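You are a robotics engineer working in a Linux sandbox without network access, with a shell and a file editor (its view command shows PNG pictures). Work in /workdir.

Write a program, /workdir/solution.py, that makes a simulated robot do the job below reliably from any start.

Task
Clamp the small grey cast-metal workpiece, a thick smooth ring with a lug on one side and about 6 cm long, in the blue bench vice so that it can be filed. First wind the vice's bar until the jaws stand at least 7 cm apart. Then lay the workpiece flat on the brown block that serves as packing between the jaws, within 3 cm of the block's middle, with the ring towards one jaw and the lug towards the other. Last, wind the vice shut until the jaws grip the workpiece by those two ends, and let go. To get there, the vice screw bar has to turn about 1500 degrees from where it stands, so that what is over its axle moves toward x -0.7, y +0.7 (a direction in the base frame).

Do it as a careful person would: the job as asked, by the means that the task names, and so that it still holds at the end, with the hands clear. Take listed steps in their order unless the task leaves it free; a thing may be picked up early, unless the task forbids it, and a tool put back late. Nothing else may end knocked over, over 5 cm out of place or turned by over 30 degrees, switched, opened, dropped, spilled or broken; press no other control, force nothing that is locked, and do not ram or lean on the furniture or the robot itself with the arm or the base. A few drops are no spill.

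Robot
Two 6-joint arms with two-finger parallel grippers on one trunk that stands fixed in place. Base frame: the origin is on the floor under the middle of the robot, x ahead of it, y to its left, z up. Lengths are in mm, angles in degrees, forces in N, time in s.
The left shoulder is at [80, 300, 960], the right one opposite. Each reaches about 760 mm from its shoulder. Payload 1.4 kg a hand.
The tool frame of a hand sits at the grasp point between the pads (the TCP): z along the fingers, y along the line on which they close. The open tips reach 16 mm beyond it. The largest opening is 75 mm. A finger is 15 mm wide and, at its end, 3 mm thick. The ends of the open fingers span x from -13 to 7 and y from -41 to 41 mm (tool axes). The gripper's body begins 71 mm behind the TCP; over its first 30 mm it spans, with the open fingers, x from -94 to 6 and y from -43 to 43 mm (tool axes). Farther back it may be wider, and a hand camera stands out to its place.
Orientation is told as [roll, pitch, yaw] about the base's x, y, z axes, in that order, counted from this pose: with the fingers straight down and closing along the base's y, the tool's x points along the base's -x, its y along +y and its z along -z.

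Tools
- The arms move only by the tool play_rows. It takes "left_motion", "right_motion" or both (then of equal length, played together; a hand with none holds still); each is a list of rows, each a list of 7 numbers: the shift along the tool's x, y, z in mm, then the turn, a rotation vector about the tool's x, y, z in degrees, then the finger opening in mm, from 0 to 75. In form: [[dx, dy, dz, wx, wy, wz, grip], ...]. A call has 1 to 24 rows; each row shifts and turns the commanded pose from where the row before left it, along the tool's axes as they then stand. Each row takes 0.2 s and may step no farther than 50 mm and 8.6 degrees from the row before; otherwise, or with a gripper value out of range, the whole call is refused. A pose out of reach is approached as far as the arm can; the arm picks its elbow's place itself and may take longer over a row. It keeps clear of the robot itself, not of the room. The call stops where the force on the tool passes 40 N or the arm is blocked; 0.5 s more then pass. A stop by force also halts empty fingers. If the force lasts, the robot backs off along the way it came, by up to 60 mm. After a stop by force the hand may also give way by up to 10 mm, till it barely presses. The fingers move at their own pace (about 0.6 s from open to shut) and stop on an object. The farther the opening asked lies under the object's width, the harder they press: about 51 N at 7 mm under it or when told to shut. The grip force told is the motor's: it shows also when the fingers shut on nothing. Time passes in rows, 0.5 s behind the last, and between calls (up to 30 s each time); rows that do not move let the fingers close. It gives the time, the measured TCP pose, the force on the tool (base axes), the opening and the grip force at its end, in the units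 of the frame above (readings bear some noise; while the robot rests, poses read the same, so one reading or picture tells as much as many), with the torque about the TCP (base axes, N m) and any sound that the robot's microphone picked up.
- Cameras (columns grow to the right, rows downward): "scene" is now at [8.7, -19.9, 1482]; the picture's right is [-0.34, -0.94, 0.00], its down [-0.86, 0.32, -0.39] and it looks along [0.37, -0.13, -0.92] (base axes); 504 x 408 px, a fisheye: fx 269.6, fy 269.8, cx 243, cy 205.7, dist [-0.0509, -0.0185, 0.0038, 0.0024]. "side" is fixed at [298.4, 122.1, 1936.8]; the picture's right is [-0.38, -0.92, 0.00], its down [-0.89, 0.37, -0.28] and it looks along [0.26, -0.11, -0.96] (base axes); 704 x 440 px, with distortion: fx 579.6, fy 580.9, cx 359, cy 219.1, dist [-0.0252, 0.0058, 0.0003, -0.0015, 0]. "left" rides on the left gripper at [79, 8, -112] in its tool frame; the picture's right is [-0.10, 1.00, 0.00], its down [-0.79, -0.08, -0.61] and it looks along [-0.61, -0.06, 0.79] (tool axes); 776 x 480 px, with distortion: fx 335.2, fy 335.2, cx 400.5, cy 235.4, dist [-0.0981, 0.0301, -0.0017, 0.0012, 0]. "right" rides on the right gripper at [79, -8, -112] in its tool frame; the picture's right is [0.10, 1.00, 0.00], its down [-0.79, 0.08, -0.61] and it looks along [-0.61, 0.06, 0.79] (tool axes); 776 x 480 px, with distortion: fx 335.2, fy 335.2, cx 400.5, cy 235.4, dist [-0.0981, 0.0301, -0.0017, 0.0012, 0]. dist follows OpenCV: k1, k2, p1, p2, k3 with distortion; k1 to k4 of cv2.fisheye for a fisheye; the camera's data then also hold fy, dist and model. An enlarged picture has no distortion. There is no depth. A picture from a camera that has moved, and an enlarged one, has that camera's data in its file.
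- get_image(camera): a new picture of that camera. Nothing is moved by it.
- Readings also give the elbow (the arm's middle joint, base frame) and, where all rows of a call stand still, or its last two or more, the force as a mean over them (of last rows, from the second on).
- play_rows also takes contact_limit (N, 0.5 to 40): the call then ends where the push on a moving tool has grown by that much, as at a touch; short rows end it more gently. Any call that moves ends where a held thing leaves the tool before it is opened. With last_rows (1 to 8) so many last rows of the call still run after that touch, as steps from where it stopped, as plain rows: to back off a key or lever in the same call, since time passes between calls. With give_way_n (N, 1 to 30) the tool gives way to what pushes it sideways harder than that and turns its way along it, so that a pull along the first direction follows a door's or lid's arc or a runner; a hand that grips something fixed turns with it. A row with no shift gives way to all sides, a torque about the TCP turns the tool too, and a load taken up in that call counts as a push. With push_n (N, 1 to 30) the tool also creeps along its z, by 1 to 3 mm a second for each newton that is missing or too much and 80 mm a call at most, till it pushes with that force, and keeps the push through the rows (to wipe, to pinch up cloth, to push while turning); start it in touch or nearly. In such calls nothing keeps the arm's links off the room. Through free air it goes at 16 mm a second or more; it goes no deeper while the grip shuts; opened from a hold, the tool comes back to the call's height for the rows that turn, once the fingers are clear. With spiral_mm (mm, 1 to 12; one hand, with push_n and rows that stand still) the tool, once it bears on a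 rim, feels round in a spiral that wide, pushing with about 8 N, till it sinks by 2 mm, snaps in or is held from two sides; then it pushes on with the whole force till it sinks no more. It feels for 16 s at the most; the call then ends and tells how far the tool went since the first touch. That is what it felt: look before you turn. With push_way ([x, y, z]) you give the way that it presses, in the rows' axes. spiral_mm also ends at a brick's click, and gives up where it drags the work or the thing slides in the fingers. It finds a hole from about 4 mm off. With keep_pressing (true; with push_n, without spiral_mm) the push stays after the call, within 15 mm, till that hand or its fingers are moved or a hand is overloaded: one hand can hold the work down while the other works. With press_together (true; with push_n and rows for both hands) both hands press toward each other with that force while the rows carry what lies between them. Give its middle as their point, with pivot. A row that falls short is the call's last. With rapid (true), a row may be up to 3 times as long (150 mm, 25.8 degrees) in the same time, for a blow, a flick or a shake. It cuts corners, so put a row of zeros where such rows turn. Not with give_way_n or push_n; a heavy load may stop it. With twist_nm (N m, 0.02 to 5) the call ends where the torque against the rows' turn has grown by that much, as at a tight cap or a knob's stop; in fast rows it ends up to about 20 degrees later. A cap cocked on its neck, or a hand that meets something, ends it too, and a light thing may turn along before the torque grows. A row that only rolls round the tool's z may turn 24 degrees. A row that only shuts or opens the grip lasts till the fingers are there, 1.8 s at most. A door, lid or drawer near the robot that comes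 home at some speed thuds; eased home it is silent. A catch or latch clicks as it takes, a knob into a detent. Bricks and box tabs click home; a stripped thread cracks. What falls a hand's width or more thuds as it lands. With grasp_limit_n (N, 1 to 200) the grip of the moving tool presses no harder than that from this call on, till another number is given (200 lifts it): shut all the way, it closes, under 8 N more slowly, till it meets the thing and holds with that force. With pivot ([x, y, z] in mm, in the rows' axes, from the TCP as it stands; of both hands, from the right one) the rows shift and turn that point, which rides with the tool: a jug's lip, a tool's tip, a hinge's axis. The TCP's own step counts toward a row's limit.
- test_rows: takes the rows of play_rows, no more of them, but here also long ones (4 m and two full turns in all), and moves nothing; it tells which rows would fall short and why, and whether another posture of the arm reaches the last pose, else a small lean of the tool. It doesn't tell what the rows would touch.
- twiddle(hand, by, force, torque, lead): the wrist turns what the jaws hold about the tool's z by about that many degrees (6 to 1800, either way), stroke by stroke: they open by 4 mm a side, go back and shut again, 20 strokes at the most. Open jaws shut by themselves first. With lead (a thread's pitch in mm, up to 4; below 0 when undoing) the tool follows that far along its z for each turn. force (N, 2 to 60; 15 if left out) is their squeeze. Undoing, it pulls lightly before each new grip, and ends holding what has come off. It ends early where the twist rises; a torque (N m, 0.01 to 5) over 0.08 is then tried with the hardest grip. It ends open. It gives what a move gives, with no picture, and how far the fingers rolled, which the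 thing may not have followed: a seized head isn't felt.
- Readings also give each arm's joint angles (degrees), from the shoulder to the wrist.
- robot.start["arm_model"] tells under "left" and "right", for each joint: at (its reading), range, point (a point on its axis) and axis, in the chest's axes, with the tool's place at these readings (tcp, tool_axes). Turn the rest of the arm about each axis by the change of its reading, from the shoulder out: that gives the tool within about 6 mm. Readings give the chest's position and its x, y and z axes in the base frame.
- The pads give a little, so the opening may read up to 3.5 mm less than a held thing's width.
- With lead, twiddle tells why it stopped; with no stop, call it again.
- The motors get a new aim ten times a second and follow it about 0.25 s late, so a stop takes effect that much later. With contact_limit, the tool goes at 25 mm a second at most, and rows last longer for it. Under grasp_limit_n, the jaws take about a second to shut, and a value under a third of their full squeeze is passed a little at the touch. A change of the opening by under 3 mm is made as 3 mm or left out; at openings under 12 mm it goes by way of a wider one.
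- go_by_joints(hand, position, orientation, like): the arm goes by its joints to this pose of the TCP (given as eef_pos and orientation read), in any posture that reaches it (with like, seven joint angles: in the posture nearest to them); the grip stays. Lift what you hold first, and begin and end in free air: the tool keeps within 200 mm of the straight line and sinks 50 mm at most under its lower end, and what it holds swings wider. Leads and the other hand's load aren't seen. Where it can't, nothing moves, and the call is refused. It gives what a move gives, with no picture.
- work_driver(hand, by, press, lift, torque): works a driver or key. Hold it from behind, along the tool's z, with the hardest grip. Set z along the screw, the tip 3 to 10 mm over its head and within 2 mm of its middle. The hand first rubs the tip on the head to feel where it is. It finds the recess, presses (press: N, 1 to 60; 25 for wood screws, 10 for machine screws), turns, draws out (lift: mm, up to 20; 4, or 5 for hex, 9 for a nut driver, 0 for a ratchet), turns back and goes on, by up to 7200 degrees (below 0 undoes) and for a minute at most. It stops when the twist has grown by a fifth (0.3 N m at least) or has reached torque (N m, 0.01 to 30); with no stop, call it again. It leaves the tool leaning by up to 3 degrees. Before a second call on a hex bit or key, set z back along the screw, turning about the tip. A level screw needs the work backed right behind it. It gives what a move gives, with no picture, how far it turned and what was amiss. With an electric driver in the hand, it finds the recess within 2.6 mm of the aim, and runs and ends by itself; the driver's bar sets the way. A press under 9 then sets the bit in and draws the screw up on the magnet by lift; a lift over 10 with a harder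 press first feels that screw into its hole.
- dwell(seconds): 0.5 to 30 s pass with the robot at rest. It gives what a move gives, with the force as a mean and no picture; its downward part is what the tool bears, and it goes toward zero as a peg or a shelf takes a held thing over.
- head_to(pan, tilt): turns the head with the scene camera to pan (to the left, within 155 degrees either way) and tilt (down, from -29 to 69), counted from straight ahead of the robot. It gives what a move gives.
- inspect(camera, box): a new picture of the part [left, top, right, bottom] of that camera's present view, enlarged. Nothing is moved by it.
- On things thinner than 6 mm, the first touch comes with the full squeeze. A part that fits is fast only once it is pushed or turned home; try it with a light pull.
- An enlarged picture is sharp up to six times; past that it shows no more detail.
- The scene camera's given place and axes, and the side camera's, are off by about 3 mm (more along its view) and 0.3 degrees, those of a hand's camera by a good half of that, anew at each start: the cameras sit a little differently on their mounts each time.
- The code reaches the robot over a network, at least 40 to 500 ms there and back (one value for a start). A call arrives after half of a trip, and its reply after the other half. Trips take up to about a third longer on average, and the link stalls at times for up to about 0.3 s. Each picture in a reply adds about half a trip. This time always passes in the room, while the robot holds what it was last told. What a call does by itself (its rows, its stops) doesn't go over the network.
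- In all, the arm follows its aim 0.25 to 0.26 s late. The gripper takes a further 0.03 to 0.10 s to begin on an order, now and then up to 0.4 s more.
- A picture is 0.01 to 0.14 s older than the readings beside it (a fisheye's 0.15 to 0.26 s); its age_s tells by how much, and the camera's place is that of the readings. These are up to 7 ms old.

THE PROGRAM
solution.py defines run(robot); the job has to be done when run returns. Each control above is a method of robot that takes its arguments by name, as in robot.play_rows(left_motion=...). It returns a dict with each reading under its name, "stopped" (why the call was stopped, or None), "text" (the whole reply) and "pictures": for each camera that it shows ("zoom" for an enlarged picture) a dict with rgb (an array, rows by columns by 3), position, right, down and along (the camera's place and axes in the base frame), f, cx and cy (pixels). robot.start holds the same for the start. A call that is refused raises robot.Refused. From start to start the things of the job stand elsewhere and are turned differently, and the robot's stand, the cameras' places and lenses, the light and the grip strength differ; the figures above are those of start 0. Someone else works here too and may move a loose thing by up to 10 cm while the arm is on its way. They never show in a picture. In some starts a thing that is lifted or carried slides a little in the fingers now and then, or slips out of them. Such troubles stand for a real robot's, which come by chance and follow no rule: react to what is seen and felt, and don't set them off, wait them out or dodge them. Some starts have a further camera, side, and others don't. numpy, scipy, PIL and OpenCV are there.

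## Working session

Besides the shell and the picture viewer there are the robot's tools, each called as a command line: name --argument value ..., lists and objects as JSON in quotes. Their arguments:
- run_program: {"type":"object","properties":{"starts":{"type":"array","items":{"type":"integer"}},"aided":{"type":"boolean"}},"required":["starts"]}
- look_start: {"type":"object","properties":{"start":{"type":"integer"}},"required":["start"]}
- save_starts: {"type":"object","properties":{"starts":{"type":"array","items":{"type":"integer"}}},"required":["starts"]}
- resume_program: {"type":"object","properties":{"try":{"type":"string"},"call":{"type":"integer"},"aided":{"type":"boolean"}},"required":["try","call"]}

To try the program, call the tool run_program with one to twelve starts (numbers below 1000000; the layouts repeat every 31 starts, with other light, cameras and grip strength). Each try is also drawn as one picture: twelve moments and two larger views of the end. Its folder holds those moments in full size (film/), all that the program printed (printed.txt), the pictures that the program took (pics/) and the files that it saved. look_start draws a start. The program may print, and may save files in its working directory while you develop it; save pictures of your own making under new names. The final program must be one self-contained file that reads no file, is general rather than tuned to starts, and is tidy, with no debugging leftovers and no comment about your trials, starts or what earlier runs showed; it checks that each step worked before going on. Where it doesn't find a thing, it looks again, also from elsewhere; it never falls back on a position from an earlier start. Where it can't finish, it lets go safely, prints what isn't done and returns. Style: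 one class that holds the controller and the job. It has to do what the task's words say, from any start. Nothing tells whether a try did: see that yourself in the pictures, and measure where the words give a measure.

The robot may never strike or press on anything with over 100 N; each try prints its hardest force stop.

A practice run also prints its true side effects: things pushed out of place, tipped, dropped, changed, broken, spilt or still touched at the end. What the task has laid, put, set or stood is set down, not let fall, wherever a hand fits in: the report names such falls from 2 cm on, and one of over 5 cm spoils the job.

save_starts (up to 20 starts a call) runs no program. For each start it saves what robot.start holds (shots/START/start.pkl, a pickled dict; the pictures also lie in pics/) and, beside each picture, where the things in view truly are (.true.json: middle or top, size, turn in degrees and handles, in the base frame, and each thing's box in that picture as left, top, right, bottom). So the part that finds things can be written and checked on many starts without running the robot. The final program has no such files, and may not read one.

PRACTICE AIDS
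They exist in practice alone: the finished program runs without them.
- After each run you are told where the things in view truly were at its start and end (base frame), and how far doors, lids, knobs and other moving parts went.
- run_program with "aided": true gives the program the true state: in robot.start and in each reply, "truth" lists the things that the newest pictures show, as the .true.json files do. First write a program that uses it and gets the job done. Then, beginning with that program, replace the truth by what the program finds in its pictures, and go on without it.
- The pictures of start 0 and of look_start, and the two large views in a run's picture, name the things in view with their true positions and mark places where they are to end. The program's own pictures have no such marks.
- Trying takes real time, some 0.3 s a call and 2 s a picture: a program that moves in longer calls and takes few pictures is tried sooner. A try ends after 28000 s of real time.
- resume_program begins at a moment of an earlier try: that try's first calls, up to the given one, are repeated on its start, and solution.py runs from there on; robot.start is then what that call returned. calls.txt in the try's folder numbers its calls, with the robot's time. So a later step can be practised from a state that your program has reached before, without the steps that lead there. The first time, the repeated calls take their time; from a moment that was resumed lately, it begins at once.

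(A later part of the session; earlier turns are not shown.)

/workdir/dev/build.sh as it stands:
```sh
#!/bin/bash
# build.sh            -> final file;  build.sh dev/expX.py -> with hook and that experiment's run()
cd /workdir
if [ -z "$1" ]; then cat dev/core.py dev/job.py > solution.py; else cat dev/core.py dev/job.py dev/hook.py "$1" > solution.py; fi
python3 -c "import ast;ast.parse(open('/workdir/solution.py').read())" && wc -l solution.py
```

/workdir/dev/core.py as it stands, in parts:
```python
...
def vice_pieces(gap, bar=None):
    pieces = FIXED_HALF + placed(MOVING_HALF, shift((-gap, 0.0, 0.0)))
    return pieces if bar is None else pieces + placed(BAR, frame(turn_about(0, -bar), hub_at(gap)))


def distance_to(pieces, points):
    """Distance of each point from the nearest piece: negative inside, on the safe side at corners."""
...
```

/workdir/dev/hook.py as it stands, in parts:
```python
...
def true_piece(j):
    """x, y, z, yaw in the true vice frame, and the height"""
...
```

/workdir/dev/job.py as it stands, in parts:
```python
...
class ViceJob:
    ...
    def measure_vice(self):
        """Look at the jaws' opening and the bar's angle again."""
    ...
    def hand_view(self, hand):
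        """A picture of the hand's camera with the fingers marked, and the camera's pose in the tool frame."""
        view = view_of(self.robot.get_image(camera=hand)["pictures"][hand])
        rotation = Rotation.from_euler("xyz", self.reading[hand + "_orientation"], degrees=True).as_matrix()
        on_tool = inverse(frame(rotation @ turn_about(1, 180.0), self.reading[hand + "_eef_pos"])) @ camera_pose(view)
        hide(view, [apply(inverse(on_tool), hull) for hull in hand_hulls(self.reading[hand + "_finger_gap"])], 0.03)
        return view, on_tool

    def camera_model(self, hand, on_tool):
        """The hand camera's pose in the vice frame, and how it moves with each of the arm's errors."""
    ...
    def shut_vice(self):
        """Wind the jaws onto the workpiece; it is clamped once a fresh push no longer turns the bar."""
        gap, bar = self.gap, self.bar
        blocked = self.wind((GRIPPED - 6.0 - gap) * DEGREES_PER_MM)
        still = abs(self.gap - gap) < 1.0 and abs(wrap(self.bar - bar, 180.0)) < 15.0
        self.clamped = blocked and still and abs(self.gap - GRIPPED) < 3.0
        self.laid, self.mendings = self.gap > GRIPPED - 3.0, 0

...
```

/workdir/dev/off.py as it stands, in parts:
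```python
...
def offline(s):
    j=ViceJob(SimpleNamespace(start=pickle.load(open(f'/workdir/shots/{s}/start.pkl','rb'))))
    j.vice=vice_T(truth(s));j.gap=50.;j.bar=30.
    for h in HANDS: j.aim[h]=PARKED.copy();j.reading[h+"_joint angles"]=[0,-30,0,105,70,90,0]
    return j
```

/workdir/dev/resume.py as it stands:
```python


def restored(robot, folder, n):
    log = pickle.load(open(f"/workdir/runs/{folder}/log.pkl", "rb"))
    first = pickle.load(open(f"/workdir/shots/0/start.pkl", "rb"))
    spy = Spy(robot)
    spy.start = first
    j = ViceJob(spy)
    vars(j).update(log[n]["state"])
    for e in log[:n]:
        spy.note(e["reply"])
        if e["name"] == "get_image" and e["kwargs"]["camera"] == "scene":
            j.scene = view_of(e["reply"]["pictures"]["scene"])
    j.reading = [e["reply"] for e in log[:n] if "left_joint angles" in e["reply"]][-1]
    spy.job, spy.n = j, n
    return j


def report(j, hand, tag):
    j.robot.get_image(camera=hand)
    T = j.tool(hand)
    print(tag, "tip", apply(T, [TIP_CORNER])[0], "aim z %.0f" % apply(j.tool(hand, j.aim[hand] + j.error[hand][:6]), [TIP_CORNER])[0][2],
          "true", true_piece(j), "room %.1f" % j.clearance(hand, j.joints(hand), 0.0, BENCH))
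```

```bash
cd /workdir && cut -c1-260 runs/045_start358873/trace.txt | tail -70
```

```text
#41 t=82 push_bar: by 15 ff 0.14 felt 0.16 finger 1682 bar 1699 gap 75.5 R 61 x 1.4, [4480.6, 74.7], [-0.3, -2.4, 1.7]
#42 t=84 push_bar: by 11 ff 0.15 felt 0.16 finger 1684 bar 1701 gap 75.6 R 61 x 1.1, [4482.5, 74.7], [ 0.4, -2.6, 1.6]
#43 t=85 push_bar: by 9 ff 0.16 felt 0.16 finger 1686 bar 1703 gap 75.6 R 61 x 1.5, [4484.2, 74.7], [ 0.2, -2.5, 1.7]
#44 t=86 push_bar: by 7 ff 0.16 felt 0.16 finger 1686 bar 1703 gap 75.6 R 62 x 1.0, [4484.5, 74.7], [ 0.6, -2.6, 1.6]
#45 t=87 push_bar: by 7 ff 0.16 felt 0.15 finger 1687 bar 1704 gap 75.6 R 62 x 1.1, [4486.0, 74.8], [ 0.6, -2.4, 1.6]
#46 t=89 push_bar: by 0 ff 0.00 felt 0.01 finger 1687 bar 1704 gap 75.6 R 62 x 0.2, [4486.2, 74.8], [ 1.3, -0.9, -0.2]
#47 t=90 push_bar: by -36 ff 0.00 felt 0.03 finger 1656 bar 1704 gap 75.6 R 59 x 0.4, [4486.2, 74.8], [ 1.9, -0.8, -0.1]
#50 t=97 measure_vice: 75.9, 75.0, [4486.2, 74.8]
#51 t=97 find_workpiece: [191.9, 127. , 0. , 128.5, 0. ], true, [189.6, 127.9, 0. , 128. , 18. , 0. ]
#52 t=97 plan_move: inf, l [191.9 127. 0. ] az128 t10 l4, l [ 84. 274. 0.] az-50 t20 l4, 310.0
   hand fit: found 0.81 cam miss [ 6.  -2.6 -0.4  3.5 -1.1  0.5] tcp miss [ 8.1 -1.6 -8.5] sigma [2.1 2.9 1.4 0.5 0.4 0.3]
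#55 t=115 sight_vice: left, [ 0.1, 0.6, -0.7, 2.8, -1.7, 1.2, 8. , -0.3, 0.8]
   track: ring 0.98 lug 0.67 [-0.2  0.1  1.8 -0.3 -0.1 -0.9]
#55 t=115 sight_workpiece: [191.5, 127.2, 0.7, 127.6, 0. ], true, [189.6, 127.9, 0. , 128. , 18. , 0. ], [ 0.2, 0.7, -0.6, 2.7, -1.6, 1.1, 7.9, -0.1, 0.6]
#58 t=121 approach: [ 0.2, -1.5, 1.5, -0.1, -0. , -0.1], push, [ 0.6, -1.1, -1. ], true, [189.6, 127.9, 0. , 128. , 18. , 0. ]
   hand fit: found 0.92 cam miss [-2.5 -3.  -0.6 -0.5  0.6 -0.5] tcp miss [ 0.3  1.2 -1.7] sigma [2.9 2.2 1.5 0.4 0.6 0.4]
#59 t=121 sight_vice: left, [ 0.2, 0.7, -0.5, 2.2, -1.4, 0.7, 7.1, 0.3, 0.2]
   track: ring 0.99 lug 0.68 [-0.3  0.4  0.4 -0.1 -0.1 -0.7]
#59 t=121 sight_workpiece: [191.5, 127.4, 0.2, 127.8, 0. ], true, [189.6, 127.9, 0. , 128. , 18. , 0. ], [ 0.2, 0.7, -0.5, 2.2, -1.4, 0.7, 7.2, 0.3, 0.2]
#64 t=136 drag: left, tilt 56 roll 30, [-69.9, 127. , -0. ], [122. , 254. , 0. , 128.5, 0. ], true, [118.1, 247.3, 0. , 127. , 18. , 0. ]
#66 t=139 find_workpiece: [121.3, 247. , 0. , 127.9, 0. ], true, [118.1, 247.3, 0. , 127. , 18. , 0. ]
#67 t=139 plan_move: 84.0, l [121.3 247. 0. ] az-82 t38 l4, l [ 42. 182. 0.] az-30 t38 l4, 180.0
   hand fit: found 0.96 cam miss [ 0.   2.  -1.4  0.5  0.2  0.4] tcp miss [-0.1  0.6  0.9] sigma [2.9 4.1 1.5 0.6 0.4 0.2]
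#69 t=150 sight_vice: left, [ 0.2, 0.7, -0.5, 2.3, -1.8, 0.8, 7.1, 0.8, 0.1]
   track: ring 0.99 lug 0.72 [-0.2  0.6  0.4  0.  -0.1 -1.2]
#69 t=150 sight_workpiece: [121. , 247.6, 0.3, 126.7, 0. ], true, [118.1, 247.3, 0. , 127. , 18. , 0. ], [ 0.2, 0.7, -0.5, 2.3, -1.8, 0.8, 7.1, 0.7, 0.1]
#75 t=160 approach: [ 1.5, -2.1, -1.7, -0.2, -0.3, -0. ], push, [-0.5, 0.5, 0.6], true, [118.1, 247.3, 0. , 127. , 18. , 0. ]
#77 t=164 pick_up: 32.7, [123.5, 248. , 37.5, 126.8, 3.1], true, [119.6, 246.2, 34. , 123. , 22. , 3. ]
   hand fit: found 0.79 cam miss [-2.  -2.  -3.5 -0.8  0.6  0.1] tcp miss [-4.1  1.7  0.5] sigma [1.2 1.5 1.1 0.3 0.3 0.3]
#79 t=167 sight_vice: left, [-0.1, 0.7, -0.4, 2. , -2.6, 0.5, 4.4, 0.9, -0.2]
#80 t=169 approach: [-0.1, 2. , 0.4, 0.1, -0.4, 0.3], push, [-0.3, -0.1, -0.6], true, [ 42.8, 176.8, 40. , 176. , 22. , 4. ]
#83 t=174 approach: [-0.5, -1.4, -1.3, -0.5, -0.1, 0. ], push, [-0.1, 0.2, -0.8], true, [ 40.7, 177.5, 0. , 176. , 19. , 1. ]
#85 t=178 put_down: [ 41.6, 180.5, 0. , -180. , 0. ], true, [ 40.7, 177.5, 0. , 176. , 18. , 0. ]
#87 t=181 find_workpiece: [ 42.9, 177.5, 0. , 175.2, 0. ], true, [ 40.7, 177.5, 0. , 176. , 18. , 0. ]
#88 t=181 plan_move: 64.0, r [ 42.9 177.5 0. ] az-15 t69 l4, r [-28. 14. 92.] az-10 t66 l14, 180.0
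   hand fit: found 0.69 cam miss [6.3 0.1 0.3 0.6 0.6 0.6] tcp miss [ 2.9  6.5 -1.6] sigma [1.9 1.8 1.6 0.3 0.4 0.4]
#90 t=193 sight_vice: right, [ 0.5, -0.6, 1.5, -6. , -0.7, 2.9, -12.3, 3.3, 3.7]
   track: ring 0.95 lug 0.47 [-1.7  0.2  2.   0.1 -0.1  0.4]
#90 t=193 sight_workpiece: [ 41. , 177.7, 1.1, 175.6, 0. ], true, [ 40.7, 177.5, 0. , 176. , 18. , 0. ], [ 0.6, -0.5, 1.5, -6.1, -0.6, 2.7, -12.4, 3. , 3.7]
#96 t=202 approach: [ 2.4, -1. , 2.1, -0.2, -1.2, 0.1], push, [-4. , 0.7, 0.1], true, [ 40.7, 177.5, 0. , 176. , 18. , 0. ]
#98 t=206 pick_up: 32.5, [ 41.5, 180. , 28.6, 175.8, 0.9], true, [ 37.1, 172. , 25. , 173. , 19. , 1. ]
   hand fit: found 0.58 cam miss [ 5.8 -0.4  2.3  4.4 -3.7 -1. ] tcp miss [ 8.4 -4.3 -8.4] sigma [2.2 0.5 0.6 0.2 0.8 0.4]
#100 t=211 sight_vice: right, [ 1.3, -0.9, 3.4, -4.1, 2.4, 3.2, -0.6, 2.3, 12. ]
#103 t=216 approach: [ 0.9, 1.3, 5.7, -0.3, -0.8, 0.3], push, [-1.2, 0.4, 1.3], true, [-34.9, 11.8, 154. , 179. , 22. , 4. ]
#106 t=221 approach: [-0.8, 0.5, 1.2, -0. , -0. , 0.1], push, [ 1.4, -0.5, -0.9], true, [-32.8, 11.1, 110. , 179. , 19. , 1. ]
#108 t=225 put_down: [ -28.7, 14.5, 92. , -179.9, 0. ], true, [-37.2, 5.3, 92. , 170. , 18. , 0. ]
#110 t=228 find_workpiece: [-34.6, 4.6, 92. , 166.7, 0. ], true, [-37.2, 5.3, 92. , 170. , 18. , 0. ]
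#111 t=228 plan_move: inf, l [-34.6 4.6 92. ] az167 t10 l4, l [ 84. 270. 0.] az-50 t20 l4, 310.0
Trouble while laying the workpiece on the block: the workpiece lies out of reach on the block
#112 t=228 measure_vice: 75.7, 75.0, [4486.2, 74.8]
#113 t=228 find_workpiece: [-34.6, 4.6, 92. , 166.9, 0. ], true, [-37.2, 5.3, 92. , 170. , 18. , 0. ]
#114 t=228 plan_move: inf, l [-34.6 4.6 92. ] az167 t10 l4, l [ 84. 270. 0.] az-50 t20 l4, 310.0
Trouble while laying the workpiece on the block: the workpiece lies out of reach on the block
#115 t=228 measure_vice: 75.9, 75.0, [4486.2, 74.8]
#116 t=228 find_workpiece: [-34.6, 4.5, 92. , 166.9, 0. ], true, [-37.2, 5.3, 92. , 170. , 18. , 0. ]
#117 t=228 plan_move: inf, l [-34.6 4.5 92. ] az167 t10 l4, l [ 84. 270. 0.] az-50 t20 l4, 310.0
Trouble while laying the workpiece on the block: the workpiece lies out of reach on the block
#118 t=228 measure_vice: 75.8, 75.0, [4486.2, 74.8]
#119 t=228 find_workpiece: [-34.6, 4.6, 92. , 166.7, 0. ], true, [-37.2, 5.3, 92. , 170. , 18. , 0. ]
#120 t=228 plan_move: inf, l [-34.6 4.6 92. ] az167 t10 l4, l [ 84. 270. 0.] az-50 t20 l4, 310.0
Trouble while laying the workpiece on the block: the workpiece lies out of reach on the block
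#121 t=228 measure_vice: 75.7, 75.0, [4486.2, 74.8]
#122 t=228 find_workpiece: [-34.6, 4.6, 92. , 166.7, 0. ], true, [-37.2, 5.3, 92. , 170. , 18. , 0. ]
#123 t=228 plan_move: inf, l [-34.6 4.6 92. ] az167 t10 l4, l [ 84. 270. 0.] az-50 t20 l4, 310.0
Trouble while laying the workpiece on the block: the workpiece lies out of reach on the block
#124 t=228 measure_vice: 75.7, 75.0, [4486.2, 74.8]
#125 t=228 find_workpiece: [-34.6, 4.6, 92. , 166.7, 0. ], true, [-37.2, 5.3, 92. , 170. , 18. , 0. ]
#126 t=228 plan_move: inf, l [-34.6 4.6 92. ] az167 t10 l4, l [ 84. 270. 0.] az-50 t20 l4, 310.0
Trouble while laying the workpiece on the block: the workpiece lies out of reach on the block
Not done: laying the workpiece on the block, and what comes after it.
```

```bash
cd /workdir && ls runs/042_start802483 runs/043_start802483 runs/044_start802483; cat runs/042_start802483/printed.txt | cut -c1-200; cut -c1-150 runs/042_start802483/calls.txt | sed -n 125,200p; cat runs/043_start802483/printed.txt runs/044_start802483/printed.txt | cut -c1-250 | head -60
```

```text
runs/042_start802483:
calls.txt
film
film.png
pics
printed.txt
solution.py

runs/043_start802483:
calls.txt
film
film.png
pics
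printed.txt
solution.py

runs/044_start802483:
calls.txt
film
film.png
pics
printed.txt
solution.py
Trouble while laying the workpiece on the block: the fingers did not shut on the ring
Trouble while laying the workpiece on the block: the workpiece was not found
Trouble while laying the workpiece on the block: the workpiece was not found
Trouble while laying the workpiece on the block: the workpiece was not found
Trouble while laying the workpiece on the block: the workpiece was not found
Trouble while laying the workpiece on the block: the workpiece was not found
Not done: laying the workpiece on the block, and what comes after it.
125 200.0 s inspect
126 201.0 s inspect
127 203.5 s inspect
128 204.5 s inspect
129 207.1 s inspect
130 209.7 s inspect
131 212.3 s inspect
132 214.9 s inspect
133 219.9 s play_rows
134 220.0 s get_image
135 222.8 s play_rows
136 227.6 s play_rows
137 227.7 s get_image
138 230.3 s play_rows
139 235.0 s play_rows
140 235.1 s get_image
141 237.8 s play_rows
142 242.3 s play_rows
143 242.4 s get_image
144 244.8 s play_rows
145 249.7 s play_rows
146 249.8 s get_image
147 252.4 s play_rows
148 256.0 s play_rows
149 256.1 s get_image
150 257.6 s play_rows
151 262.2 s play_rows
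152 262.4 s get_image
153 264.7 s play_rows
154 266.9 s inspect
155 267.4 s inspect
156 269.9 s inspect
157 270.9 s inspect
158 273.4 s inspect
159 274.4 s inspect
160 276.8 s inspect
161 279.4 s inspect
162 281.9 s inspect
163 284.4 s inspect
164 289.4 s play_rows
165 289.5 s get_image
166 292.3 s play_rows
167 297.1 s play_rows
168 297.2 s get_image
169 299.8 s play_rows
170 304.3 s play_rows
171 304.4 s get_image
172 307.1 s play_rows
173 311.5 s play_rows
174 311.6 s get_image
175 313.9 s play_rows
176 318.7 s play_rows
177 318.8 s get_image
178 321.3 s play_rows
179 324.9 s play_rows
180 325.0 s get_image
181 326.5 s play_rows
182 331.2 s play_rows
183 331.3 s get_image
184 333.6 s play_rows
185 335.9 s inspect
186 336.3 s inspect
187 338.8 s inspect
188 339.9 s inspect
189 342.4 s inspect
190 343.4 s inspect
191 345.9 s inspect
192 348.6 s inspect
193 351.1 s inspect
194 353.7 s inspect
195 358.8 s play_rows
196 358.9 s get_image
197 361.6 s play_rows
198 366.4 s play_rows
199 366.5 s get_image
200 369.1 s play_rows
{'right_eef_pos': [685.3, -29.0, 972.8], 'right_orientation': [-0.1, -62.3, 48.9], 'right_ft_force': [-5.2, -1.3, -1.1], 'right_torque': [0.04, -0.02, 0.02], 'right_finger_gap': 50.0, 'right_finger_force': 0.2, 'right_joint angles': [18.0, 66.3, 0.0,
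{'name': 'cast alloy bracket', 'centre': [678.0, -30.0, 969.0], 'yaw': 40.0, 'tilt': 0, 'foot_top_z': [960.0, 978.0]}
{'name': 'sanding block', 'centre': [683.0, -52.0, 945.0], 'yaw': -45.0, 'tilt': 0, 'foot_top_z': [930.0, 960.0]}
{'right_eef_pos': [687.3, -28.3, 978.6], 'right_orientation': [-1.4, -63.0, 50.2], 'right_ft_force': [1.0, 1.0, 0.9], 'right_mean force': [-0.6, -0.6, 0.12], 'right_torque': [0.07, -0.08, 0.03], 'right_finger_gap': 0.0, 'right_finger_force': 40.1, 'r
{'name': 'cast alloy bracket', 'centre': [690.0, -48.0, 969.0], 'yaw': 52.0, 'tilt': 0, 'foot_top_z': [960.0, 978.0]}
{'name': 'sanding block', 'centre': [686.0, -54.0, 945.0], 'yaw': -46.0, 'tilt': 0, 'foot_top_z': [930.0, 960.0]}
```

```bash
cd /workdir && cut -c1-260 runs/045_start802483/trace.txt | grep -v push_bar | tail -60
```

```text
#13 t=16 find_vice: [722.6, -16.9, 859.9, 0. , 0. , 45. ], 51.8, 30.0
#13 t=16 plan_crank: right, [ 9.3, -3.4, -1.7], [ 2.9, 9.2, -2.5]
   hand fit: found 0.81 cam miss [  6.8   9.4 -18.6  -2.6   4.    4.2] tcp miss [-20.7  13.3  14.3] sigma [2.1 2.2 1.6 0.5 0.5 0.4]
#16 t=22 sight_vice: right, [ -0. , -0.9, 3.5, -8.8, -0.2, 2. , -13. , -3.5, 0.1]
   hand fit: found 0.81 cam miss [ 0.6  2.9 -0.3  0.5 -0.8  0.3] tcp miss [-1.6 -1.4 -0.9] sigma [1.3 1.5 1.  0.3 0.3 0.3]
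#18 t=24 sight_vice: right, [ -0.2, -0.8, 3.6, -8.4, -0.6, 2.4, -12.5, -4.6, 1.1]
#21 t=27 approach: [ 0.2, 0.8, -0.8, 0.1, 0.2, 0. ], push, [-1.1, -0.3, 0.4], true, [189.7, 127.2, 0. , 128. , 18. , 0. ]
#88 t=108 measure_vice: 76.6, 78.0, [4488.1, 74.8]
#89 t=108 find_workpiece: [192.6, 127.1, 0. , 128.3, 0. ], true, [189.6, 127.9, 0. , 128. , 18. , 0. ]
#90 t=108 plan_move: inf, l [192.6 127.1 0. ] az128 t10 l4, l [ 74. 268. 0.] az-40 t20 l4, 320.0
   hand fit: found 0.84 cam miss [ -3.8 -10.6   3.    2.6   0.5   0.1] tcp miss [  4.   -6.2 -16.6] sigma [1.8 2.4 1.4 0.4 0.4 0.3]
#93 t=123 sight_vice: left, [-0.2, 1. , 0.3, 0.7, -1.9, 0. , 7. , -3. , -1.3]
   track: ring 0.99 lug 0.45 [-0.7 -0.4 -1.  -0.3 -0.   0. ]
#93 t=123 sight_workpiece: [192.1, 126.6, -0.4, 128.3, 0. ], true, [189.6, 127.9, 0. , 128. , 18. , 0. ], [-0.2, 1. , 0.2, 0.9, -1.9, 0.2, 7.3, -3.1, -1.1]
#96 t=128 approach: [-0.1, -0.4, 0.5, -0.1, 0. , -0.1], push, [ 0.5, -1.1, -1.1], true, [189.6, 127.9, 0. , 128. , 18. , 0. ]
   hand fit: found 0.83 cam miss [ 0.7  1.5  0.   0.4 -0.1  0.1] tcp miss [ 0.1 -0.4  0.6] sigma [2.  2.2 1.4 0.4 0.5 0.3]
#97 t=128 sight_vice: left, [-0.2, 0.9, 0.3, 1.2, -2.1, 0.3, 8. , -3.3, -0.9]
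   track: ring 1.00 lug 0.51 [-0.4  0.3 -0.5 -0.2 -0.1  0.1]
#97 t=128 sight_workpiece: [192.3, 127.3, -0.2, 128.4, 0. ], true, [189.6, 127.9, 0. , 128. , 18. , 0. ], [-0.2, 0.8, 0.3, 1.3, -2.1, 0.3, 8.3, -3.3, -0.8]
#103 t=142 drag: left, tilt 58 roll 15, [-16.6, 206.9, -0. ], [176. , 334. , 0. , 128.3, 0. ], true, [168.8, 323.5, 0. , 126. , 18. , 0. ]
#105 t=145 find_workpiece: [171.8, 324. , 0. , 126.8, 0. ], true, [168.8, 323.5, 0. , 126. , 18. , 0. ]
#106 t=145 plan_move: 82.0, l [171.8 324. 0. ] az-83 t38 l4, l [ 42. 182. 0.] az-30 t38 l4, 180.0
   hand fit: found 0.95 cam miss [ 1.   1.   1.4 -0.2 -0.5  0.2] tcp miss [-0.6 -1.5  1. ] sigma [4.4 8.1 2.  0.8 0.5 0.5]
#108 t=154 sight_vice: left, [-0.3, 0.8, 0.4, 1.3, -1.7, 0.7, 8.5, -3.7, -1. ]
   track: ring 1.00 lug 0.72 [ 2.5  2.1  0.8  0.  -0.2 -1.3]
#108 t=154 sight_workpiece: [173.4, 326.1, 0.5, 125.6, 0. ], true, [168.8, 323.5, 0. , 126. , 18. , 0. ], [-0.2, 0.7, 0.4, 1.3, -1.7, 0.6, 8.5, -4.6, -1.3]
#113 t=160 approach: [-0.2, -0.2, -1.2, 0.2, 0.1, 0.1], push, [ 0.3, -0.5, -1. ], true, [168.8, 323.5, 0. , 126. , 18. , 0. ]
#115 t=163 pick_up: 32.9, [178.2, 324.6, 39.3, 125.5, 4.2], true, [174.5, 322.1, 35. , 126. , 23. , 4. ]
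   hand fit: found 0.82 cam miss [-0.7 -0.1 -3.7 -0.6  1.1  0.3] tcp miss [-2.4  3.5  2. ] sigma [1.2 1.4 1.1 0.3 0.3 0.3]
#117 t=166 sight_vice: left, [-0.4, 0.5, 0.5, 1.5, -2.8, 0.1, 6.3, -4.4, -1.5]
#118 t=168 approach: [ 0.9, 1.1, -1.2, 0.2, -0.2, 0.5], push, [ 0.3, -0.6, -0.5], true, [ 42.8, 174.7, 37. , 180. , 22. , 4. ]
#121 t=171 approach: [-1. , 0.2, 0.8, 0. , -0. , 0.1], push, [ 0.7, -0.6, -1.7], true, [ 40. , 178.9, 0. , 180. , 18. , 0. ]
#123 t=175 put_down: [ 41. , 182.3, 0. , -179.9, 0. ], true, [ 40. , 178.9, 0. , 180. , 18. , 0. ]
#125 t=177 find_workpiece: [ 42.5, 178.6, 0. , 178.8, 0. ], true, [ 40. , 178.9, 0. , 180. , 18. , 0. ]
#126 t=177 plan_move: 62.0, r [ 42.5 178.6 0. ] az-11 t69 l4, r [-28.3 14. 92. ] az-10 t66 l14, 180.0
   hand fit: found 0.77 cam miss [ 5.1  3.2 -4.5  0.2  1.1  0. ] tcp miss [-3.5  8.5  0.7] sigma [1.8 2.4 1.6 0.4 0.4 0.6]
#128 t=187 sight_vice: right, [ 0.3, -0.8, 2.6, -7.1, -1.1, 2.3, -16.5, -6.9, -0.1]
   track: ring 0.99 lug 0.51 [-1.4 -0.2  0.9  0.  -0.1  0.8]
#128 t=187 sight_workpiece: [ 41.1, 178.4, 0.5, 179.6, 0. ], true, [ 40. , 178.9, 0. , 180. , 18. , 0. ], [ 0.3, -0.8, 2.6, -7.2, -1. , 2.2, -16.6, -7. , -0.1]
#134 t=194 approach: [ 1.1, 0.3, 2.6, -0.1, -0.5, 0.2], push, [ 2.8, -0.7, -2.5], true, [ 40. , 178.9, 0. , 180. , 18. , 0. ]
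#136 t=199 pick_up: 32.6, [ 41.4, 177. , 25.5, 179.3, 1.1], true, [ 37.1, 171. , 23. , 175. , 19. , 1. ]
   hand fit: found 0.80 cam miss [ 0.5 -2.1  2.9  4.3 -3.2 -0.6] tcp miss [ 8.8 -9.1 -9.2] sigma [3.1 3.8 2.  2.9 1.5 0.8]
#138 t=203 sight_vice: right, [ 0.3, -0.3, 3.4, -7.6, 0.3, 3. , -12.3, -8.8, 3. ]
#140 t=205 approach: [ 2.2, 0. , -1.7, -0.2, -0. , 0.1], push, [ 0.3, 0.3, -0. ], true, [-32.8, 12.2, 144. , 177. , 19. , 2. ]
#143 t=208 approach: [ 2.6, 1.6, -1.2, 0.1, 0.1, 0.3], push, [ 0.9, -0.1, -0.5], true, [-29.3, 12.9, 103. , 177. , 21. , 3. ]
#145 t=212 put_down: [ -25.7, 15.6, 92. , -179.7, 0. ], true, [-33.5, 13.1, 92. , 178. , 18. , 0. ]
#147 t=215 find_workpiece: [-32. , 11.9, 92. , 175.5, 0. ], true, [-33.5, 13.1, 92. , 178. , 18. , 0. ]
   hand fit: found 0.73 cam miss [ 0.7 -2.3 -0.9 -0.9  2.   0. ] tcp miss [0.5 3.  4.9] sigma [1.7 1.6 1.3 0.4 0.4 0.3]
#150 t=224 sight_vice: right, [ 0.2, -0.5, 3.4, -9.1, 0.2, 2.4, -13.6, -6.7, 1.7]
   hand fit: found 0.70 cam miss [-1.   1.4  1.3  0.6 -0.5  0.2] tcp miss [ 0.4 -2.2 -1.9] sigma [1.1 1.2 0.9 0.2 0.3 0.2]
#152 t=225 sight_vice: right, [ 0.2, -0.4, 3.1, -8.4, -0.1, 2.6, -13. , -8.4, 1.2]
#155 t=228 approach: [ 0.3, -0.7, -1.2, -0.2, -0. , -0.2], push, [-1.5, 0.6, 0.1], true, [-33.5, 13.1, 92. , 178. , 18. , 0. ]
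#184 t=273 measure_vice: 60.5, 22.5, [3533.6, 58.9]
   hand fit: found 0.76 cam miss [ 2.4 -1.6 -0.1 -0.3  0.2 -0.5] tcp miss [1.3 1.7 2.8] sigma [2.  1.8 1.6 0.5 0.5 0.3]
#187 t=278 sight_vice: right, [ 0.2, -0.3, 2.8, -8.3, -0.2, 2.4, -13.6, -7.8, 2.1]
   hand fit: found 0.78 cam miss [ 0.4  0.7 -0.1  0.  -0.4  0. ] tcp miss [-0.7 -0.3 -0.2] sigma [1.3 1.4 1.  0.3 0.3 0.3]
#189 t=280 sight_vice: right, [ 0.2, -0.3, 2.9, -8.2, -0.1, 2.6, -13.7, -8. , 2.4]
#191 t=283 approach: [ 1.6, 1.6, 1.2, -0.2, -0.3, 0.2], push, [-1.6, 0. , 0.1], true, [-21.1, 12.7, 92. , 180. , 18. , 0. ]
#205 t=303 measure_vice: 60.5, 22.5, [3532.7, 58.9]
The workpiece is clamped in the vice.
```

```bash
cd /workdir && cut -c1-150 runs/042_start802483/calls.txt | sed -n 85,126p | tr '\n' ';'; echo; head -3 runs/043_start802483/calls.txt; tail -2 runs/043_start802483/calls.txt; tail -2 runs/044_start802483/calls.txt; tail -12 runs/044_start802483/solution.py; ls runs/042_start802483/pics | tail -80 | head -40 | tr '\n' ' '
```

```text
85 137.2 s play_rows;86 139.8 s play_rows;87 139.9 s inspect;88 142.4 s inspect;89 147.9 s play_rows;90 148.0 s get_image;91 149.8 s play_rows;92 151.0 s play_rows;93 152.3 s play_rows;94 153.1 s play_rows;95 153.9 s play_rows;96 154.7 s play_rows;97 156.4 s play_rows;98 158.9 s play_rows;99 162.8 s play_rows;100 162.9 s get_image;101 164.3 s play_rows;102 165.3 s play_rows;103 166.3 s play_rows;104 167.3 s play_rows;105 168.7 s play_rows;106 169.9 s play_rows;107 172.4 s play_rows;108 175.2 s play_rows;109 175.3 s inspect;110 177.9 s inspect;111 182.7 s play_rows;112 182.8 s get_image;113 184.5 s play_rows;114 185.7 s play_rows;115 187.0 s play_rows;116 187.8 s play_rows;117 188.7 s play_rows;118 189.4 s play_rows;119 190.9 s play_rows;120 192.3 s play_rows;121 194.8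 s play_rows;122 197.6 s play_rows;123 197.7 s inspect;124 198.2 s inspect;125 200.0 s inspect;126 201.0 s inspect;
1 1.7 s play_rows
2 4.3 s play_rows
3 5.2 s go_by_joints
119 189.6 s inspect
120 189.8 s get_image
120 191.0 s inspect
121 191.2 s get_image
traced("drag", lambda j, r, hand, pose, way, force: (hand, "tilt %.0f roll %.0f" % (np.degrees(np.arccos(-pose[2, 2])), np.degrees(np.arctan2(abs(pose[2, 1]), abs(pose[2, 0])))), way[-1], four(j.piece), "true", true_piece(j)))


def run(robot):
    r = robot.start
    print({k: r[k] for k in r if k.startswith("right")})
    z = robot.inspect(camera="scene", box=[235, 160, 365, 265])
    robot.get_image(camera="right")
    for t in z.get("truth") or []:
        if t["name"] in ("sanding block", "cast alloy bracket"):
            print({k: t[k] for k in t if k in ("name", "centre", "yaw", "tilt", "foot_top_z")})
    s = robot.get_image(camera="side") if "side" in r.get("pictures", {}) else None
236_left.json 236_left.png 240_left.json 240_left.png 243_left.json 243_left.png 246_left.json 246_left.png 250_left.json 250_left.png 253_left.json 253_left.png 255_zoom.json 255_zoom.png 256_zoom.json 256_zoom.png 257_zoom.json 257_zoom.png 258_zoom.json 258_zoom.png 259_zoom.json 259_zoom.png 260_zoom.json 260_zoom.png 261_zoom.json 261_zoom.png 263_zoom.json 263_zoom.png 264_zoom.json 264_zoom.png 265_zoom.json 265_zoom.png 267_right.json 267_right.png 270_left.json 270_left.png 274_left.json 274_left.png 277_left.json 277_left.png 
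```

```bash
cd /workdir && cp runs/044_start802483/solution.py solution.py && tail -9 solution.py | head -3
```

```text
def run(robot):
    r = robot.start
    print({k: r[k] for k in r if k.startswith("right")})
```

resume_program --try "042_start802483" --call 120 --aided true

```text
start 802483: the program ran to its end; ended at 193 s after 2 calls; force stops 0; side effects: lever clamp on the floor; sanding block on the floor; sanding block was pushed out of place; sanding block was dropped, not set down; picture: runs/046_start802483/film.png
truly, at the start (base frame, mm): vice screw bar middle [633.0, -103.0, 914.0], turned to 3000.0 degrees (shut 0.0, open 200.0); cast alloy bracket middle [755.0, 211.0, 877.0], turned -7.0 degrees; sanding block middle [701.0, -34.0, 945.0], turned -45.0 degrees; front wheel axle middle [510.0, 240.0, 878.0], turned 45.0 degrees; greasy drive sprocket middle [552.0, 283.0, 873.0], turned -45.0 degrees; axle nut middle [575.0, 175.0, 878.0], turned 45.0 degrees; kitchen scale tare button middle [692.0, 360.0, 887.0], slid to -0.0 (shut 0.0, open 2.0); kitchen scale middle [714.0, 460.0, 877.0], turned -45.0 degrees; round engine cover middle [536.0, 627.0, 877.0], turned -25.0 degrees; vice jaw middle [686.0, -50.0, 938.0], slid to 50.0 (shut 0.0, open 80.0)
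truly, at the end (base frame, mm): vice screw bar middle [615.0, -120.0, 914.0], turned to 4489.6 degrees (shut 0.0, open 200.0); cast alloy bracket middle [807.0, -328.0, 50.0], turned -37.0 degrees; sanding block middle [719.0, -222.0, 39.0], turned -7.0 degrees; vice jaw middle [668.0, -67.0, 938.0], slid to 74.8 (shut 0.0, open 80.0); axle nut middle [575.0, 175.0, 878.0], turned 45.0 degrees; front wheel axle middle [510.0, 240.0, 878.0], turned 45.0 degrees; greasy drive sprocket middle [552.0, 283.0, 873.0], turned -45.0 degrees; kitchen scale tare button middle [692.0, 360.0, 887.0], slid to -0.0 (shut 0.0, open 2.0); rusty exhaust hanger middle [870.0, 304.0, 885.0], turned 30.0 degrees
truly, parts that move: vice screw bar turns from 0 (shut) to 200 (open) degrees: 3000 at the start, 3000 to 4489.6 on the way, 4489.6 at the end; kitchen scale tare button slides from 0 (shut) to 2 (open) mm: -0 at the start, -0 to -0 on the way, -0 at the end; vice jaw slides from 0 (shut) to 80 (open) mm: 50 at the start, 50 to 74.8 on the way, 74.8 at the end
{'right_eef_pos': [685.8, -30.2, 969.5], 'right_orientation': [0.2, -61.9, 48.4], 'right_ft_force': [-9.3, -2.2, -1.1], 'right_mean force': [3.26, 0.66, 0.45], 'right_torque': [0.06, -0.1, -0.02], 'right_finger_gap': 50.0, 'right_finger_force': 0.1, 'right_joint angles': [17.9, 67.0, 0.0, 22.4, 32.5, 63.1, -15.6], 'right_elbow': [309.9, -218.9, 1063.0], "right joints allow a turn about the tool's z of": [0.0, -100.0]}
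{'name': 'cast alloy bracket', 'centre': [807.0, -265.0, 47.0], 'yaw': 11.0, 'tilt': 90, 'foot_top_z': [12.0, 82.0]}
{'name': 'sanding block', 'centre': [800.0, -153.0, 174.0], 'yaw': -71.0, 'tilt': 138, 'foot_top_z': [123.0, 224.0]}
```

```bash
cd /workdir && cp dev/final_041.py solution.py && cat dev/off.py && ls -d runs/*/log.pkl | wc -l && ls -d runs/*/log.pkl | tail -70 | tr '\n' ' '; du -sh runs; nproc
```

```text
import sys,time;sys.path.insert(0,'/workdir/dev')
exec(open('/workdir/dev/core.py').read()+open('/workdir/dev/job.py').read())
from vis import truth,vice_T,mont,pickle
from types import SimpleNamespace
def wp_T(tr):
    t=[t for t in tr if t['name']=='cast alloy bracket'][0]
    return flat_pose(*t['centre'][:2],t['foot_top_z'][0],t['yaw']+180)@shift((-10,0,0))
def offline(s):
    j=ViceJob(SimpleNamespace(start=pickle.load(open(f'/workdir/shots/{s}/start.pkl','rb'))))
    j.vice=vice_T(truth(s));j.gap=50.;j.bar=30.
    for h in HANDS: j.aim[h]=PARKED.copy();j.reading[h+"_joint angles"]=[0,-30,0,105,70,90,0]
    return j
141
runs/022_start118/log.pkl runs/022_start122/log.pkl runs/022_start16/log.pkl runs/022_start97/log.pkl runs/022_start98/log.pkl runs/024_start128/log.pkl runs/024_start129/log.pkl runs/024_start160/log.pkl runs/024_start35/log.pkl runs/024_start36/log.pkl runs/024_start66/log.pkl runs/024_start67/log.pkl runs/024_start98/log.pkl runs/027_start200/log.pkl runs/027_start201/log.pkl runs/027_start202/log.pkl runs/027_start203/log.pkl runs/027_start204/log.pkl runs/027_start205/log.pkl runs/027_start206/log.pkl runs/027_start207/log.pkl runs/027_start252/log.pkl runs/027_start253/log.pkl runs/027_start284/log.pkl runs/027_start315/log.pkl runs/028_start204/log.pkl runs/029_start204/log.pkl runs/030_start204/log.pkl runs/031_start204/log.pkl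 runs/032_start204/log.pkl runs/033_start400/log.pkl runs/033_start401/log.pkl runs/033_start402/log.pkl runs/033_start403/log.pkl runs/033_start404/log.pkl runs/033_start405/log.pkl runs/033_start406/log.pkl runs/033_start407/log.pkl runs/033_start408/log.pkl runs/033_start409/log.pkl runs/033_start410/log.pkl runs/033_start411/log.pkl runs/034_start400/log.pkl runs/034_start412/log.pkl runs/034_start413/log.pkl runs/034_start414/log.pkl runs/034_start415/log.pkl runs/034_start416/log.pkl runs/034_start417/log.pkl runs/034_start418/log.pkl runs/034_start419/log.pkl runs/034_start420/log.pkl runs/034_start421/log.pkl runs/034_start422/log.pkl runs/035_start423/log.pkl runs/035_start424/log.pkl runs/035_start425/log.pkl runs/035_start426/log.pkl runs/035_start427/log.pkl runs/035_start428/log.pkl runs/035_start429/log.pkl runs/035_start430/log.pkl runs/035_start431/log.pkl runs/035_start449/log.pkl runs/035_start450/log.pkl runs/035_start452/log.pkl runs/036_start425/log.pkl runs/040_start731209/log.pkl runs/045_start358873/log.pkl runs/045_start802483/log.pkl 6.7G	runs
2
```

```bash
cd /workdir/dev && cat > t_near.py <<'EOF'
from off import *
import glob,re
np.set_printoptions(precision=1,suppress=True,linewidth=220)
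runs=sorted(glob.glob('/workdir/runs/02[7]_*/log.pkl')+glob.glob('/workdir/runs/03[345]_*/log.pkl')+glob.glob('/workdir/runs/04[05]_*/log.pkl'))
for f in runs:
    T=open(f.replace('log.pkl','trace.txt')).read().split('\n')
    L=pickle.load(open(f,'rb'))
    name=f.split('/')[-2]
    for i,line in enumerate(T):
        m=re.match(r'#(\d+) t=\d+ sight_vice: (\w+)',line)
        if not m: continue
        n,hand=int(m[1]),m[2]
        e=L[n-1]
        j=offline(0);vars(j).update(e['state'])
        class R:
            def get_image(s,camera): return e['reply']
        j.robot=R()
        view,on_tool=j.hand_view(hand)
        cam0,_=j.camera_model(hand,on_tool)
        d=distance_to(vice_pieces(j.gap),cam0[None,:3,3])[0]
        tool=j.tool(hand)
        if tool[2,3]>110 and abs(tool[1,3])<70 and tool[0,3]>-110:
            nxt=[l for l in T[i+1:i+6] if 'approach' in l or 'put_down' in l]
            held=j.held[hand] is not None
            fit=T[i-1][13:]
            pd=[l for l in T[i+1:i+8] if 'put_down' in l or 'pick_up' in l][:1]
            ap=[l for l in T[i+1:i+8] if 'approach' in l][:2]
            z=re.findall(r'true, \[([^\]]*)\]',ap[-1]) if ap else ''
            print(name[:3],'L%2d'%(int(name.split('start')[1])%31),hand[0],'held' if held else 'free','d %3.0f'%d,'camz %3.0f'%cam0[2,3],'tilt %2.0f'%np.degrees(np.arccos(-tool[2,2])),' '.join(fit.split()).split('sigma')[0].split('cam miss')[0],' '.join(fit.split()).split('sigma')[0].split('tcp miss')[1],'| before release',z[0].replace(' ','') if z else '')
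EOF
OMP_NUM_THREADS=1 python3 t_near.py 2>&1 | sort -k6,6n | cut -c1-170
```

```text
027 L 4 l held d  52 camz 166 tilt 55 found 0.74   [-1.5 -9. -0.7]  | before release 
027 L 5 l held d  45 camz 159 tilt 59 found 0.64   [-3.7 -3.1 -0.8]  | before release 
027 L 5 l held d  46 camz 158 tilt 59 found 0.84   [-1.7 0.9 -1. ]  | before release 
027 L 5 l held d  48 camz 150 tilt 59 found 0.88   [-2.9 -0.7 -0.9]  | before release 
033 L 0 l held d  49 camz 155 tilt 58 found 0.88   [-1.4 0.5 -3.4]  | before release 
033 L 1 l held d  92 camz 178 tilt 49 found 0.81   [-4.7 -3.4 -4.3]  | before release 
033 L 2 r held d  65 camz 191 tilt 42 found 0.73   [-0.1 -2.1 0.7]  | before release 
033 L 3 r held d  90 camz 173 tilt 49 found 0.95   [ 0.6 -0. 0. ]  | before release 
033 L 4 l held d  49 camz 166 tilt 55 found 0.81   [-2.8 2.6 0.3]  | before release 
033 L 5 l held d  63 camz 143 tilt 62 found 0.85   [ 0.4 -2.4 -2.1]  | before release 
033 L 6 r held d  92 camz 179 tilt 50 found 0.79   [-1.6 -1. 3.4]  | before release 
033 L 7 r held d  94 camz 170 tilt 54 found 0.75   [-2.4 -0.8 0.1]  | before release 
033 L 8 l held d  92 camz 172 tilt 54 found 0.79   [-0.4 -1.4 -2.8]  | before release 
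034 L 9 l held d  48 camz 166 tilt 55 found 0.81   [-1.5 0.6 -2. ]  | before release 
027 L20 r held d  47 camz 171 tilt 52 found 0.80   [-2.7 -1.1 2.1]  | before release 
034 L16 r held d  47 camz 171 tilt 50 found 0.79   [-3.2 3. 4.5]  | before release 
035 L21 l held d  49 camz 175 tilt 50 found 0.78   [-5.8 2.2 3.1]  | before release 
035 L20 r held d  57 camz 170 tilt 48 found 0.84   [-1.4 -3.3 -2.9]  | before release 
027 L17 r held d  58 camz 133 tilt 70 found 0.55   [ 5.6 -2.5 -6.7]  | before release 
033 L30 r held d  59 camz 185 tilt 43 found 0.78   [-3.7 2.9 2.9]  | before release 
034 L17 r held d  60 camz 130 tilt 69 found 0.49   [ 8. -8.8 -8.6]  | before release 
045 L17 r held d  61 camz 128 tilt 69 found 0.80   [ 8.8 -9.1 -9.2]  | before release -29.3,12.9,103.,177.,21.,3.
045 L17 r held d  61 camz 131 tilt 69 found 0.58   [ 8.4 -4.3 -8.4]  | before release -32.8,11.1,110.,179.,19.,1.
034 L12 r held d  62 camz 186 tilt 42 found 0.82   [-5.4 3. 0.8]  | before release 
040 L12 r held d  62 camz 189 tilt 42 found 0.83   [-4.8 2. 1.1]  | before release 
035 L16 r held d  63 camz 157 tilt 55 found 0.81   [-1.2 -0.4 2. ]  | before release 
027 L16 r held d  64 camz 152 tilt 55 found 1.00   [-2.1 1.3 2.7]  | before release 
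035 L21 r held d  64 camz 184 tilt 42 found 0.84   [-1.1 0.4 -0.3]  | before release 
035 L24 r held d  64 camz 130 tilt 69 found 0.78   [ 8.5 9.1 -1.6]  | before release 
034 L14 l held d  68 camz 169 tilt 54 found 0.64   [-3.4 -8.1 -1.2]  | before release 
034 L10 r held d  69 camz 147 tilt 59 found 0.82   [0.1 3.4 0.9]  | before release 
035 L22 l held d  70 camz 163 tilt 53 found 0.78   [-2.3 -3.6 -2. ]  | before release 
027 L14 l held d  71 camz 165 tilt 54 found 0.79   [-2. -1.8 0.4]  | before release 
035 L27 r held d  73 camz 153 tilt 60 found 0.78   [ 0.9 -2.4 -0.3]  | before release 
034 L15 l held d  75 camz 202 tilt 36 found 0.62   [-3.2 -1.7 1. ]  | before release 
035 L15 l held d  75 camz 202 tilt 36 found 0.78   [3.7 2.3 2.2]  | before release 
027 L15 l held d  77 camz 203 tilt 36 found 0.62   [-2.8 -2. 0.3]  | before release 
034 L13 l held d  78 camz 204 tilt 35 found 0.74   [ 1.6 -0.2 2.2]  | before release 
035 L28 l held d  78 camz 189 tilt 43 found 0.78   [-1.3 -2.1 2.1]  | before release 
027 L19 l held d  79 camz 206 tilt 36 found 0.76   [2.4 4. 0.1]  | before release 
034 L19 l held d  82 camz 208 tilt 35 found 0.76   [-0.6 2.5 1.7]  | before release 
034 L18 l held d  84 camz 159 tilt 59 found 0.82   [ 4.7 -1.1 -7.6]  | before release 
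033 L28 l held d  87 camz 201 tilt 43 found 0.68   [-0.7 -3. 0.9]  | before release 
035 L23 l held d  87 camz 175 tilt 49 found 0.93   [-2.3 0.2 -0.5]  | before release 
027 L21 r held d  88 camz 188 tilt 43 found 0.96   [-2.3 2.3 1.6]  | before release 
033 L29 r held d  88 camz 175 tilt 50 found 0.78   [-3.6 5.9 0.2]  | before release 
035 L28 l held d  88 camz 185 tilt 42 found 0.96   [-0.1 -2.6 -1.3]  | before release 
027 L18 l held d  89 camz 160 tilt 59 found 0.75   [-3.3 -3. -2.1]  | before release 
035 L18 l held d  89 camz 162 tilt 59 found 0.90   [ 3.6 -3.4 -4.9]  | before release 
035 L25 l held d  89 camz 174 tilt 55 found 0.83   [-3. -1. -1.2]  | before release 
035 L26 r held d  90 camz 174 tilt 50 found 0.92   [-0.7 1.2 3.4]  | before release 
034 L11 l held d  93 camz 171 tilt 54 found 0.90   [-2.8 -2.6 -2.7]  | before release 
035 L21 r free d 107 camz 234 tilt 38 found 0.79   [-3.1 1.4 6.8]  | before release 
035 L28 l free d 123 camz 235 tilt 38 found 0.78   [-0.1 1.4 1.8]  | before release 
```

```bash
cd /workdir && cat > dev/exp13.py <<'EOF'


def run(robot):
    j = restored(robot, "045_start358873", 110)
    j.tried, j.stages = [], []
    for k in range(3):
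        j.shut_vice()
        print(j.clamped, j.laid, j.gap, true_piece(j))
        if j.clamped or not j.laid:
            break
    j.robot.dwell(seconds=10)
    j.measure_vice()
    print(true_piece(j))
EOF
cat dev/resume.py dev/exp13.py > /tmp/exp.py && dev/build.sh /tmp/exp.py
```

```text
1763 solution.py
```

resume_program --try "045_start358873" --call 110 --aided true

```text
start 358873: the program ran to its end; ended at 391 s after 83 calls; force stops 0; side effects: none; picture: runs/047_start358873/film.png
truly, at the start (base frame, mm): vice screw bar middle [633.0, -103.0, 914.0], turned to 3000.0 degrees (shut 0.0, open 200.0); cast alloy bracket middle [755.0, 211.0, 877.0], turned -7.0 degrees; sanding block middle [701.0, -34.0, 945.0], turned -45.0 degrees; front wheel axle middle [510.0, 240.0, 878.0], turned 45.0 degrees; greasy drive sprocket middle [552.0, 283.0, 873.0], turned -45.0 degrees; axle nut middle [575.0, 175.0, 878.0], turned 45.0 degrees; kitchen scale tare button middle [692.0, 360.0, 887.0], slid to -0.0 (shut 0.0, open 2.0); kitchen scale middle [714.0, 460.0, 877.0], turned -45.0 degrees; round engine cover middle [536.0, 627.0, 877.0], turned -25.0 degrees; vice jaw middle [686.0, -50.0, 938.0], slid to 50.0 (shut 0.0, open 80.0)
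truly, at the end (base frame, mm): vice screw bar middle [627.0, -109.0, 914.0], turned to 3500.3 degrees (shut 0.0, open 200.0); cast alloy bracket middle [693.0, -32.0, 969.0], turned 27.0 degrees; sanding block middle [695.0, -41.0, 945.0], turned -45.0 degrees; front wheel axle middle [510.0, 240.0, 878.0], turned 45.0 degrees; greasy drive sprocket middle [552.0, 283.0, 873.0], turned -45.0 degrees; axle nut middle [575.0, 175.0, 878.0], turned 45.0 degrees; round engine cover middle [536.0, 627.0, 877.0], turned -25.0 degrees
truly, parts that move: vice screw bar turns from 0 (shut) to 200 (open) degrees: 3000 at the start, 3000 to 4486.2 on the way, 3500.3 at the end; kitchen scale tare button slides from 0 (shut) to 2 (open) mm: -0 at the start, -0 to -0 on the way, -0 at the end; vice jaw slides from 0 (shut) to 80 (open) mm: 50 at the start, 50 to 74.8 on the way, 58.3 at the end; bench grinder switch turns from -7 (shut) to 7 (open) degrees: -7 at the start, -7 to -7 on the way, -7 at the end; bench grinder wheels turns from 0 (shut) to 180 (open) degrees: 0 at the start, 0 to 0 on the way, 0 at the end
nger 54 bar 217 gap 60.3 R 60 x 0.9, [3555.0, 59.3], [ 2.3, -5.9, 6.2]
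#165 t=329 push_bar: by -32 ff -0.41 felt -0.51 finger 37 bar 200 gap 60.0 R 59 x 1.2, [3539.4, 59.0], [ 2.5, -5.8, 6.8]
#166 t=330 push_bar: by -32 ff -0.42 felt -0.54 finger 29 bar 192 gap 59.9 R 57 x 1.2, [3531.9, 58.9], [ 4.5, -8.1, 5. ]
#167 t=332 push_bar: by 0 ff 0.00 felt -0.04 finger 32 bar 192 gap 59.9 R 58 x 0.2, [3529.1, 58.8], [-1.5, -0.2, 1.1]
#168 t=334 push_bar: by 35 ff 0.00 felt -0.03 finger 60 bar 192 gap 59.9 R 68 x 2.6, [3529.1, 58.8], [-0.6, -0.3, 0.4]
#171 t=340 measure_vice: 59.9, 19.5, [3529.1, 58.8]
False True 59.870934632523955 [-22.7   4.7  91.  166.   20.    2. ]
   hand fit: found 0.77 cam miss [ 2.8 -0.8  1.6 -0.3  0.4 -0.1] tcp miss [1.8 0.  3.6] sigma [2.  1.8 1.6 0.5 0.5 0.3]
#174 t=347 sight_vice: right, [ 1.1, -0.5, 3.7, -9.1, 0.8, 2.6, -2.1, -3. , 9.6]
   hand fit: found 0.81 cam miss [-1.1  1.1 -1.7  0.3 -0.5  0. ] tcp miss [-1.7  0.3 -2. ] sigma [1.4 1.3 0.9 0.2 0.3 0.3]
#176 t=350 sight_vice: right, [ 1.1, -0.4, 3.8, -8.9, 0.6, 2.7, -2.5, -3.5, 10.1]
#178 t=354 approach: [-0.1, 0.1, -0. , -0.1, 0.1, -0.1], push, [-2.4, 0.3, 0.7], true, [-22.7, 4.7, 91. , 166. , 20. , 2. ]
#180 t=358 push_bar: by -73 ff -0.00 felt -0.00 finger 40 bar 200 gap 59.9 R 57 x -0.2, [3529.1, 58.8], [-2.8, 0.6, 0.8]
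#181 t=359 push_bar: by -32 ff -0.00 felt -0.10 finger 27 bar 190 gap 59.7 R 54 x -1.0, [3529.0, 58.8], [ 1.8, -2. , 0.1]
#182 t=361 push_bar: by -32 ff -0.05 felt -0.22 finger 24 bar 187 gap 59.7 R 53 x -0.8, [3526.6, 58.8], [ 5.6, -4.5, 0. ]
#183 t=362 push_bar: by -32 ff -0.13 felt -0.30 finger 19 bar 182 gap 59.6 R 54 x -0.6, [3522.1, 58.7], [ 6.4, -5.7, 0.5]
#184 t=364 push_bar: by -32 ff -0.22 felt -0.38 finger 11 bar 174 gap 59.4 R 53 x -0.0, [3515.0, 58.6], [ 7.3, -7.2, 1. ]
#185 t=366 push_bar: by -32 ff -0.30 felt -0.49 finger 3 bar 166 gap 59.3 R 52 x 0.1, [3509.0, 58.5], [ 9.4, -9.4, 0.3]
#186 t=368 push_bar: by -32 ff -0.39 felt -0.61 finger -5 bar 158 gap 59.2 R 52 x 0.6, [3501.6, 58.4], [ 11.2, -11.7, -0.6]
#187 t=370 push_bar: by 0 ff 0.00 felt -0.13 finger 1 bar 158 gap 59.2 R 52 x 1.2, [3500.3, 58.3], [ 1.3, -2.6, 0.8]
#188 t=372 push_bar: by 34 ff 0.00 felt -0.04 finger 35 bar 158 gap 59.2 R 60 x 0.6, [3500.3, 58.3], [-1.4, -0.2, 0.8]
#191 t=378 measure_vice: 59.0, 169.5, [3500.3, 58.3]
False True 59.00728464139918 [-22.5   4.   91.  162.   21.    2. ]
#193 t=378 measure_vice: 59.0, 169.5, [3500.3, 58.3]
[-22.5   4.   91.  162.   21.    2. ]
```

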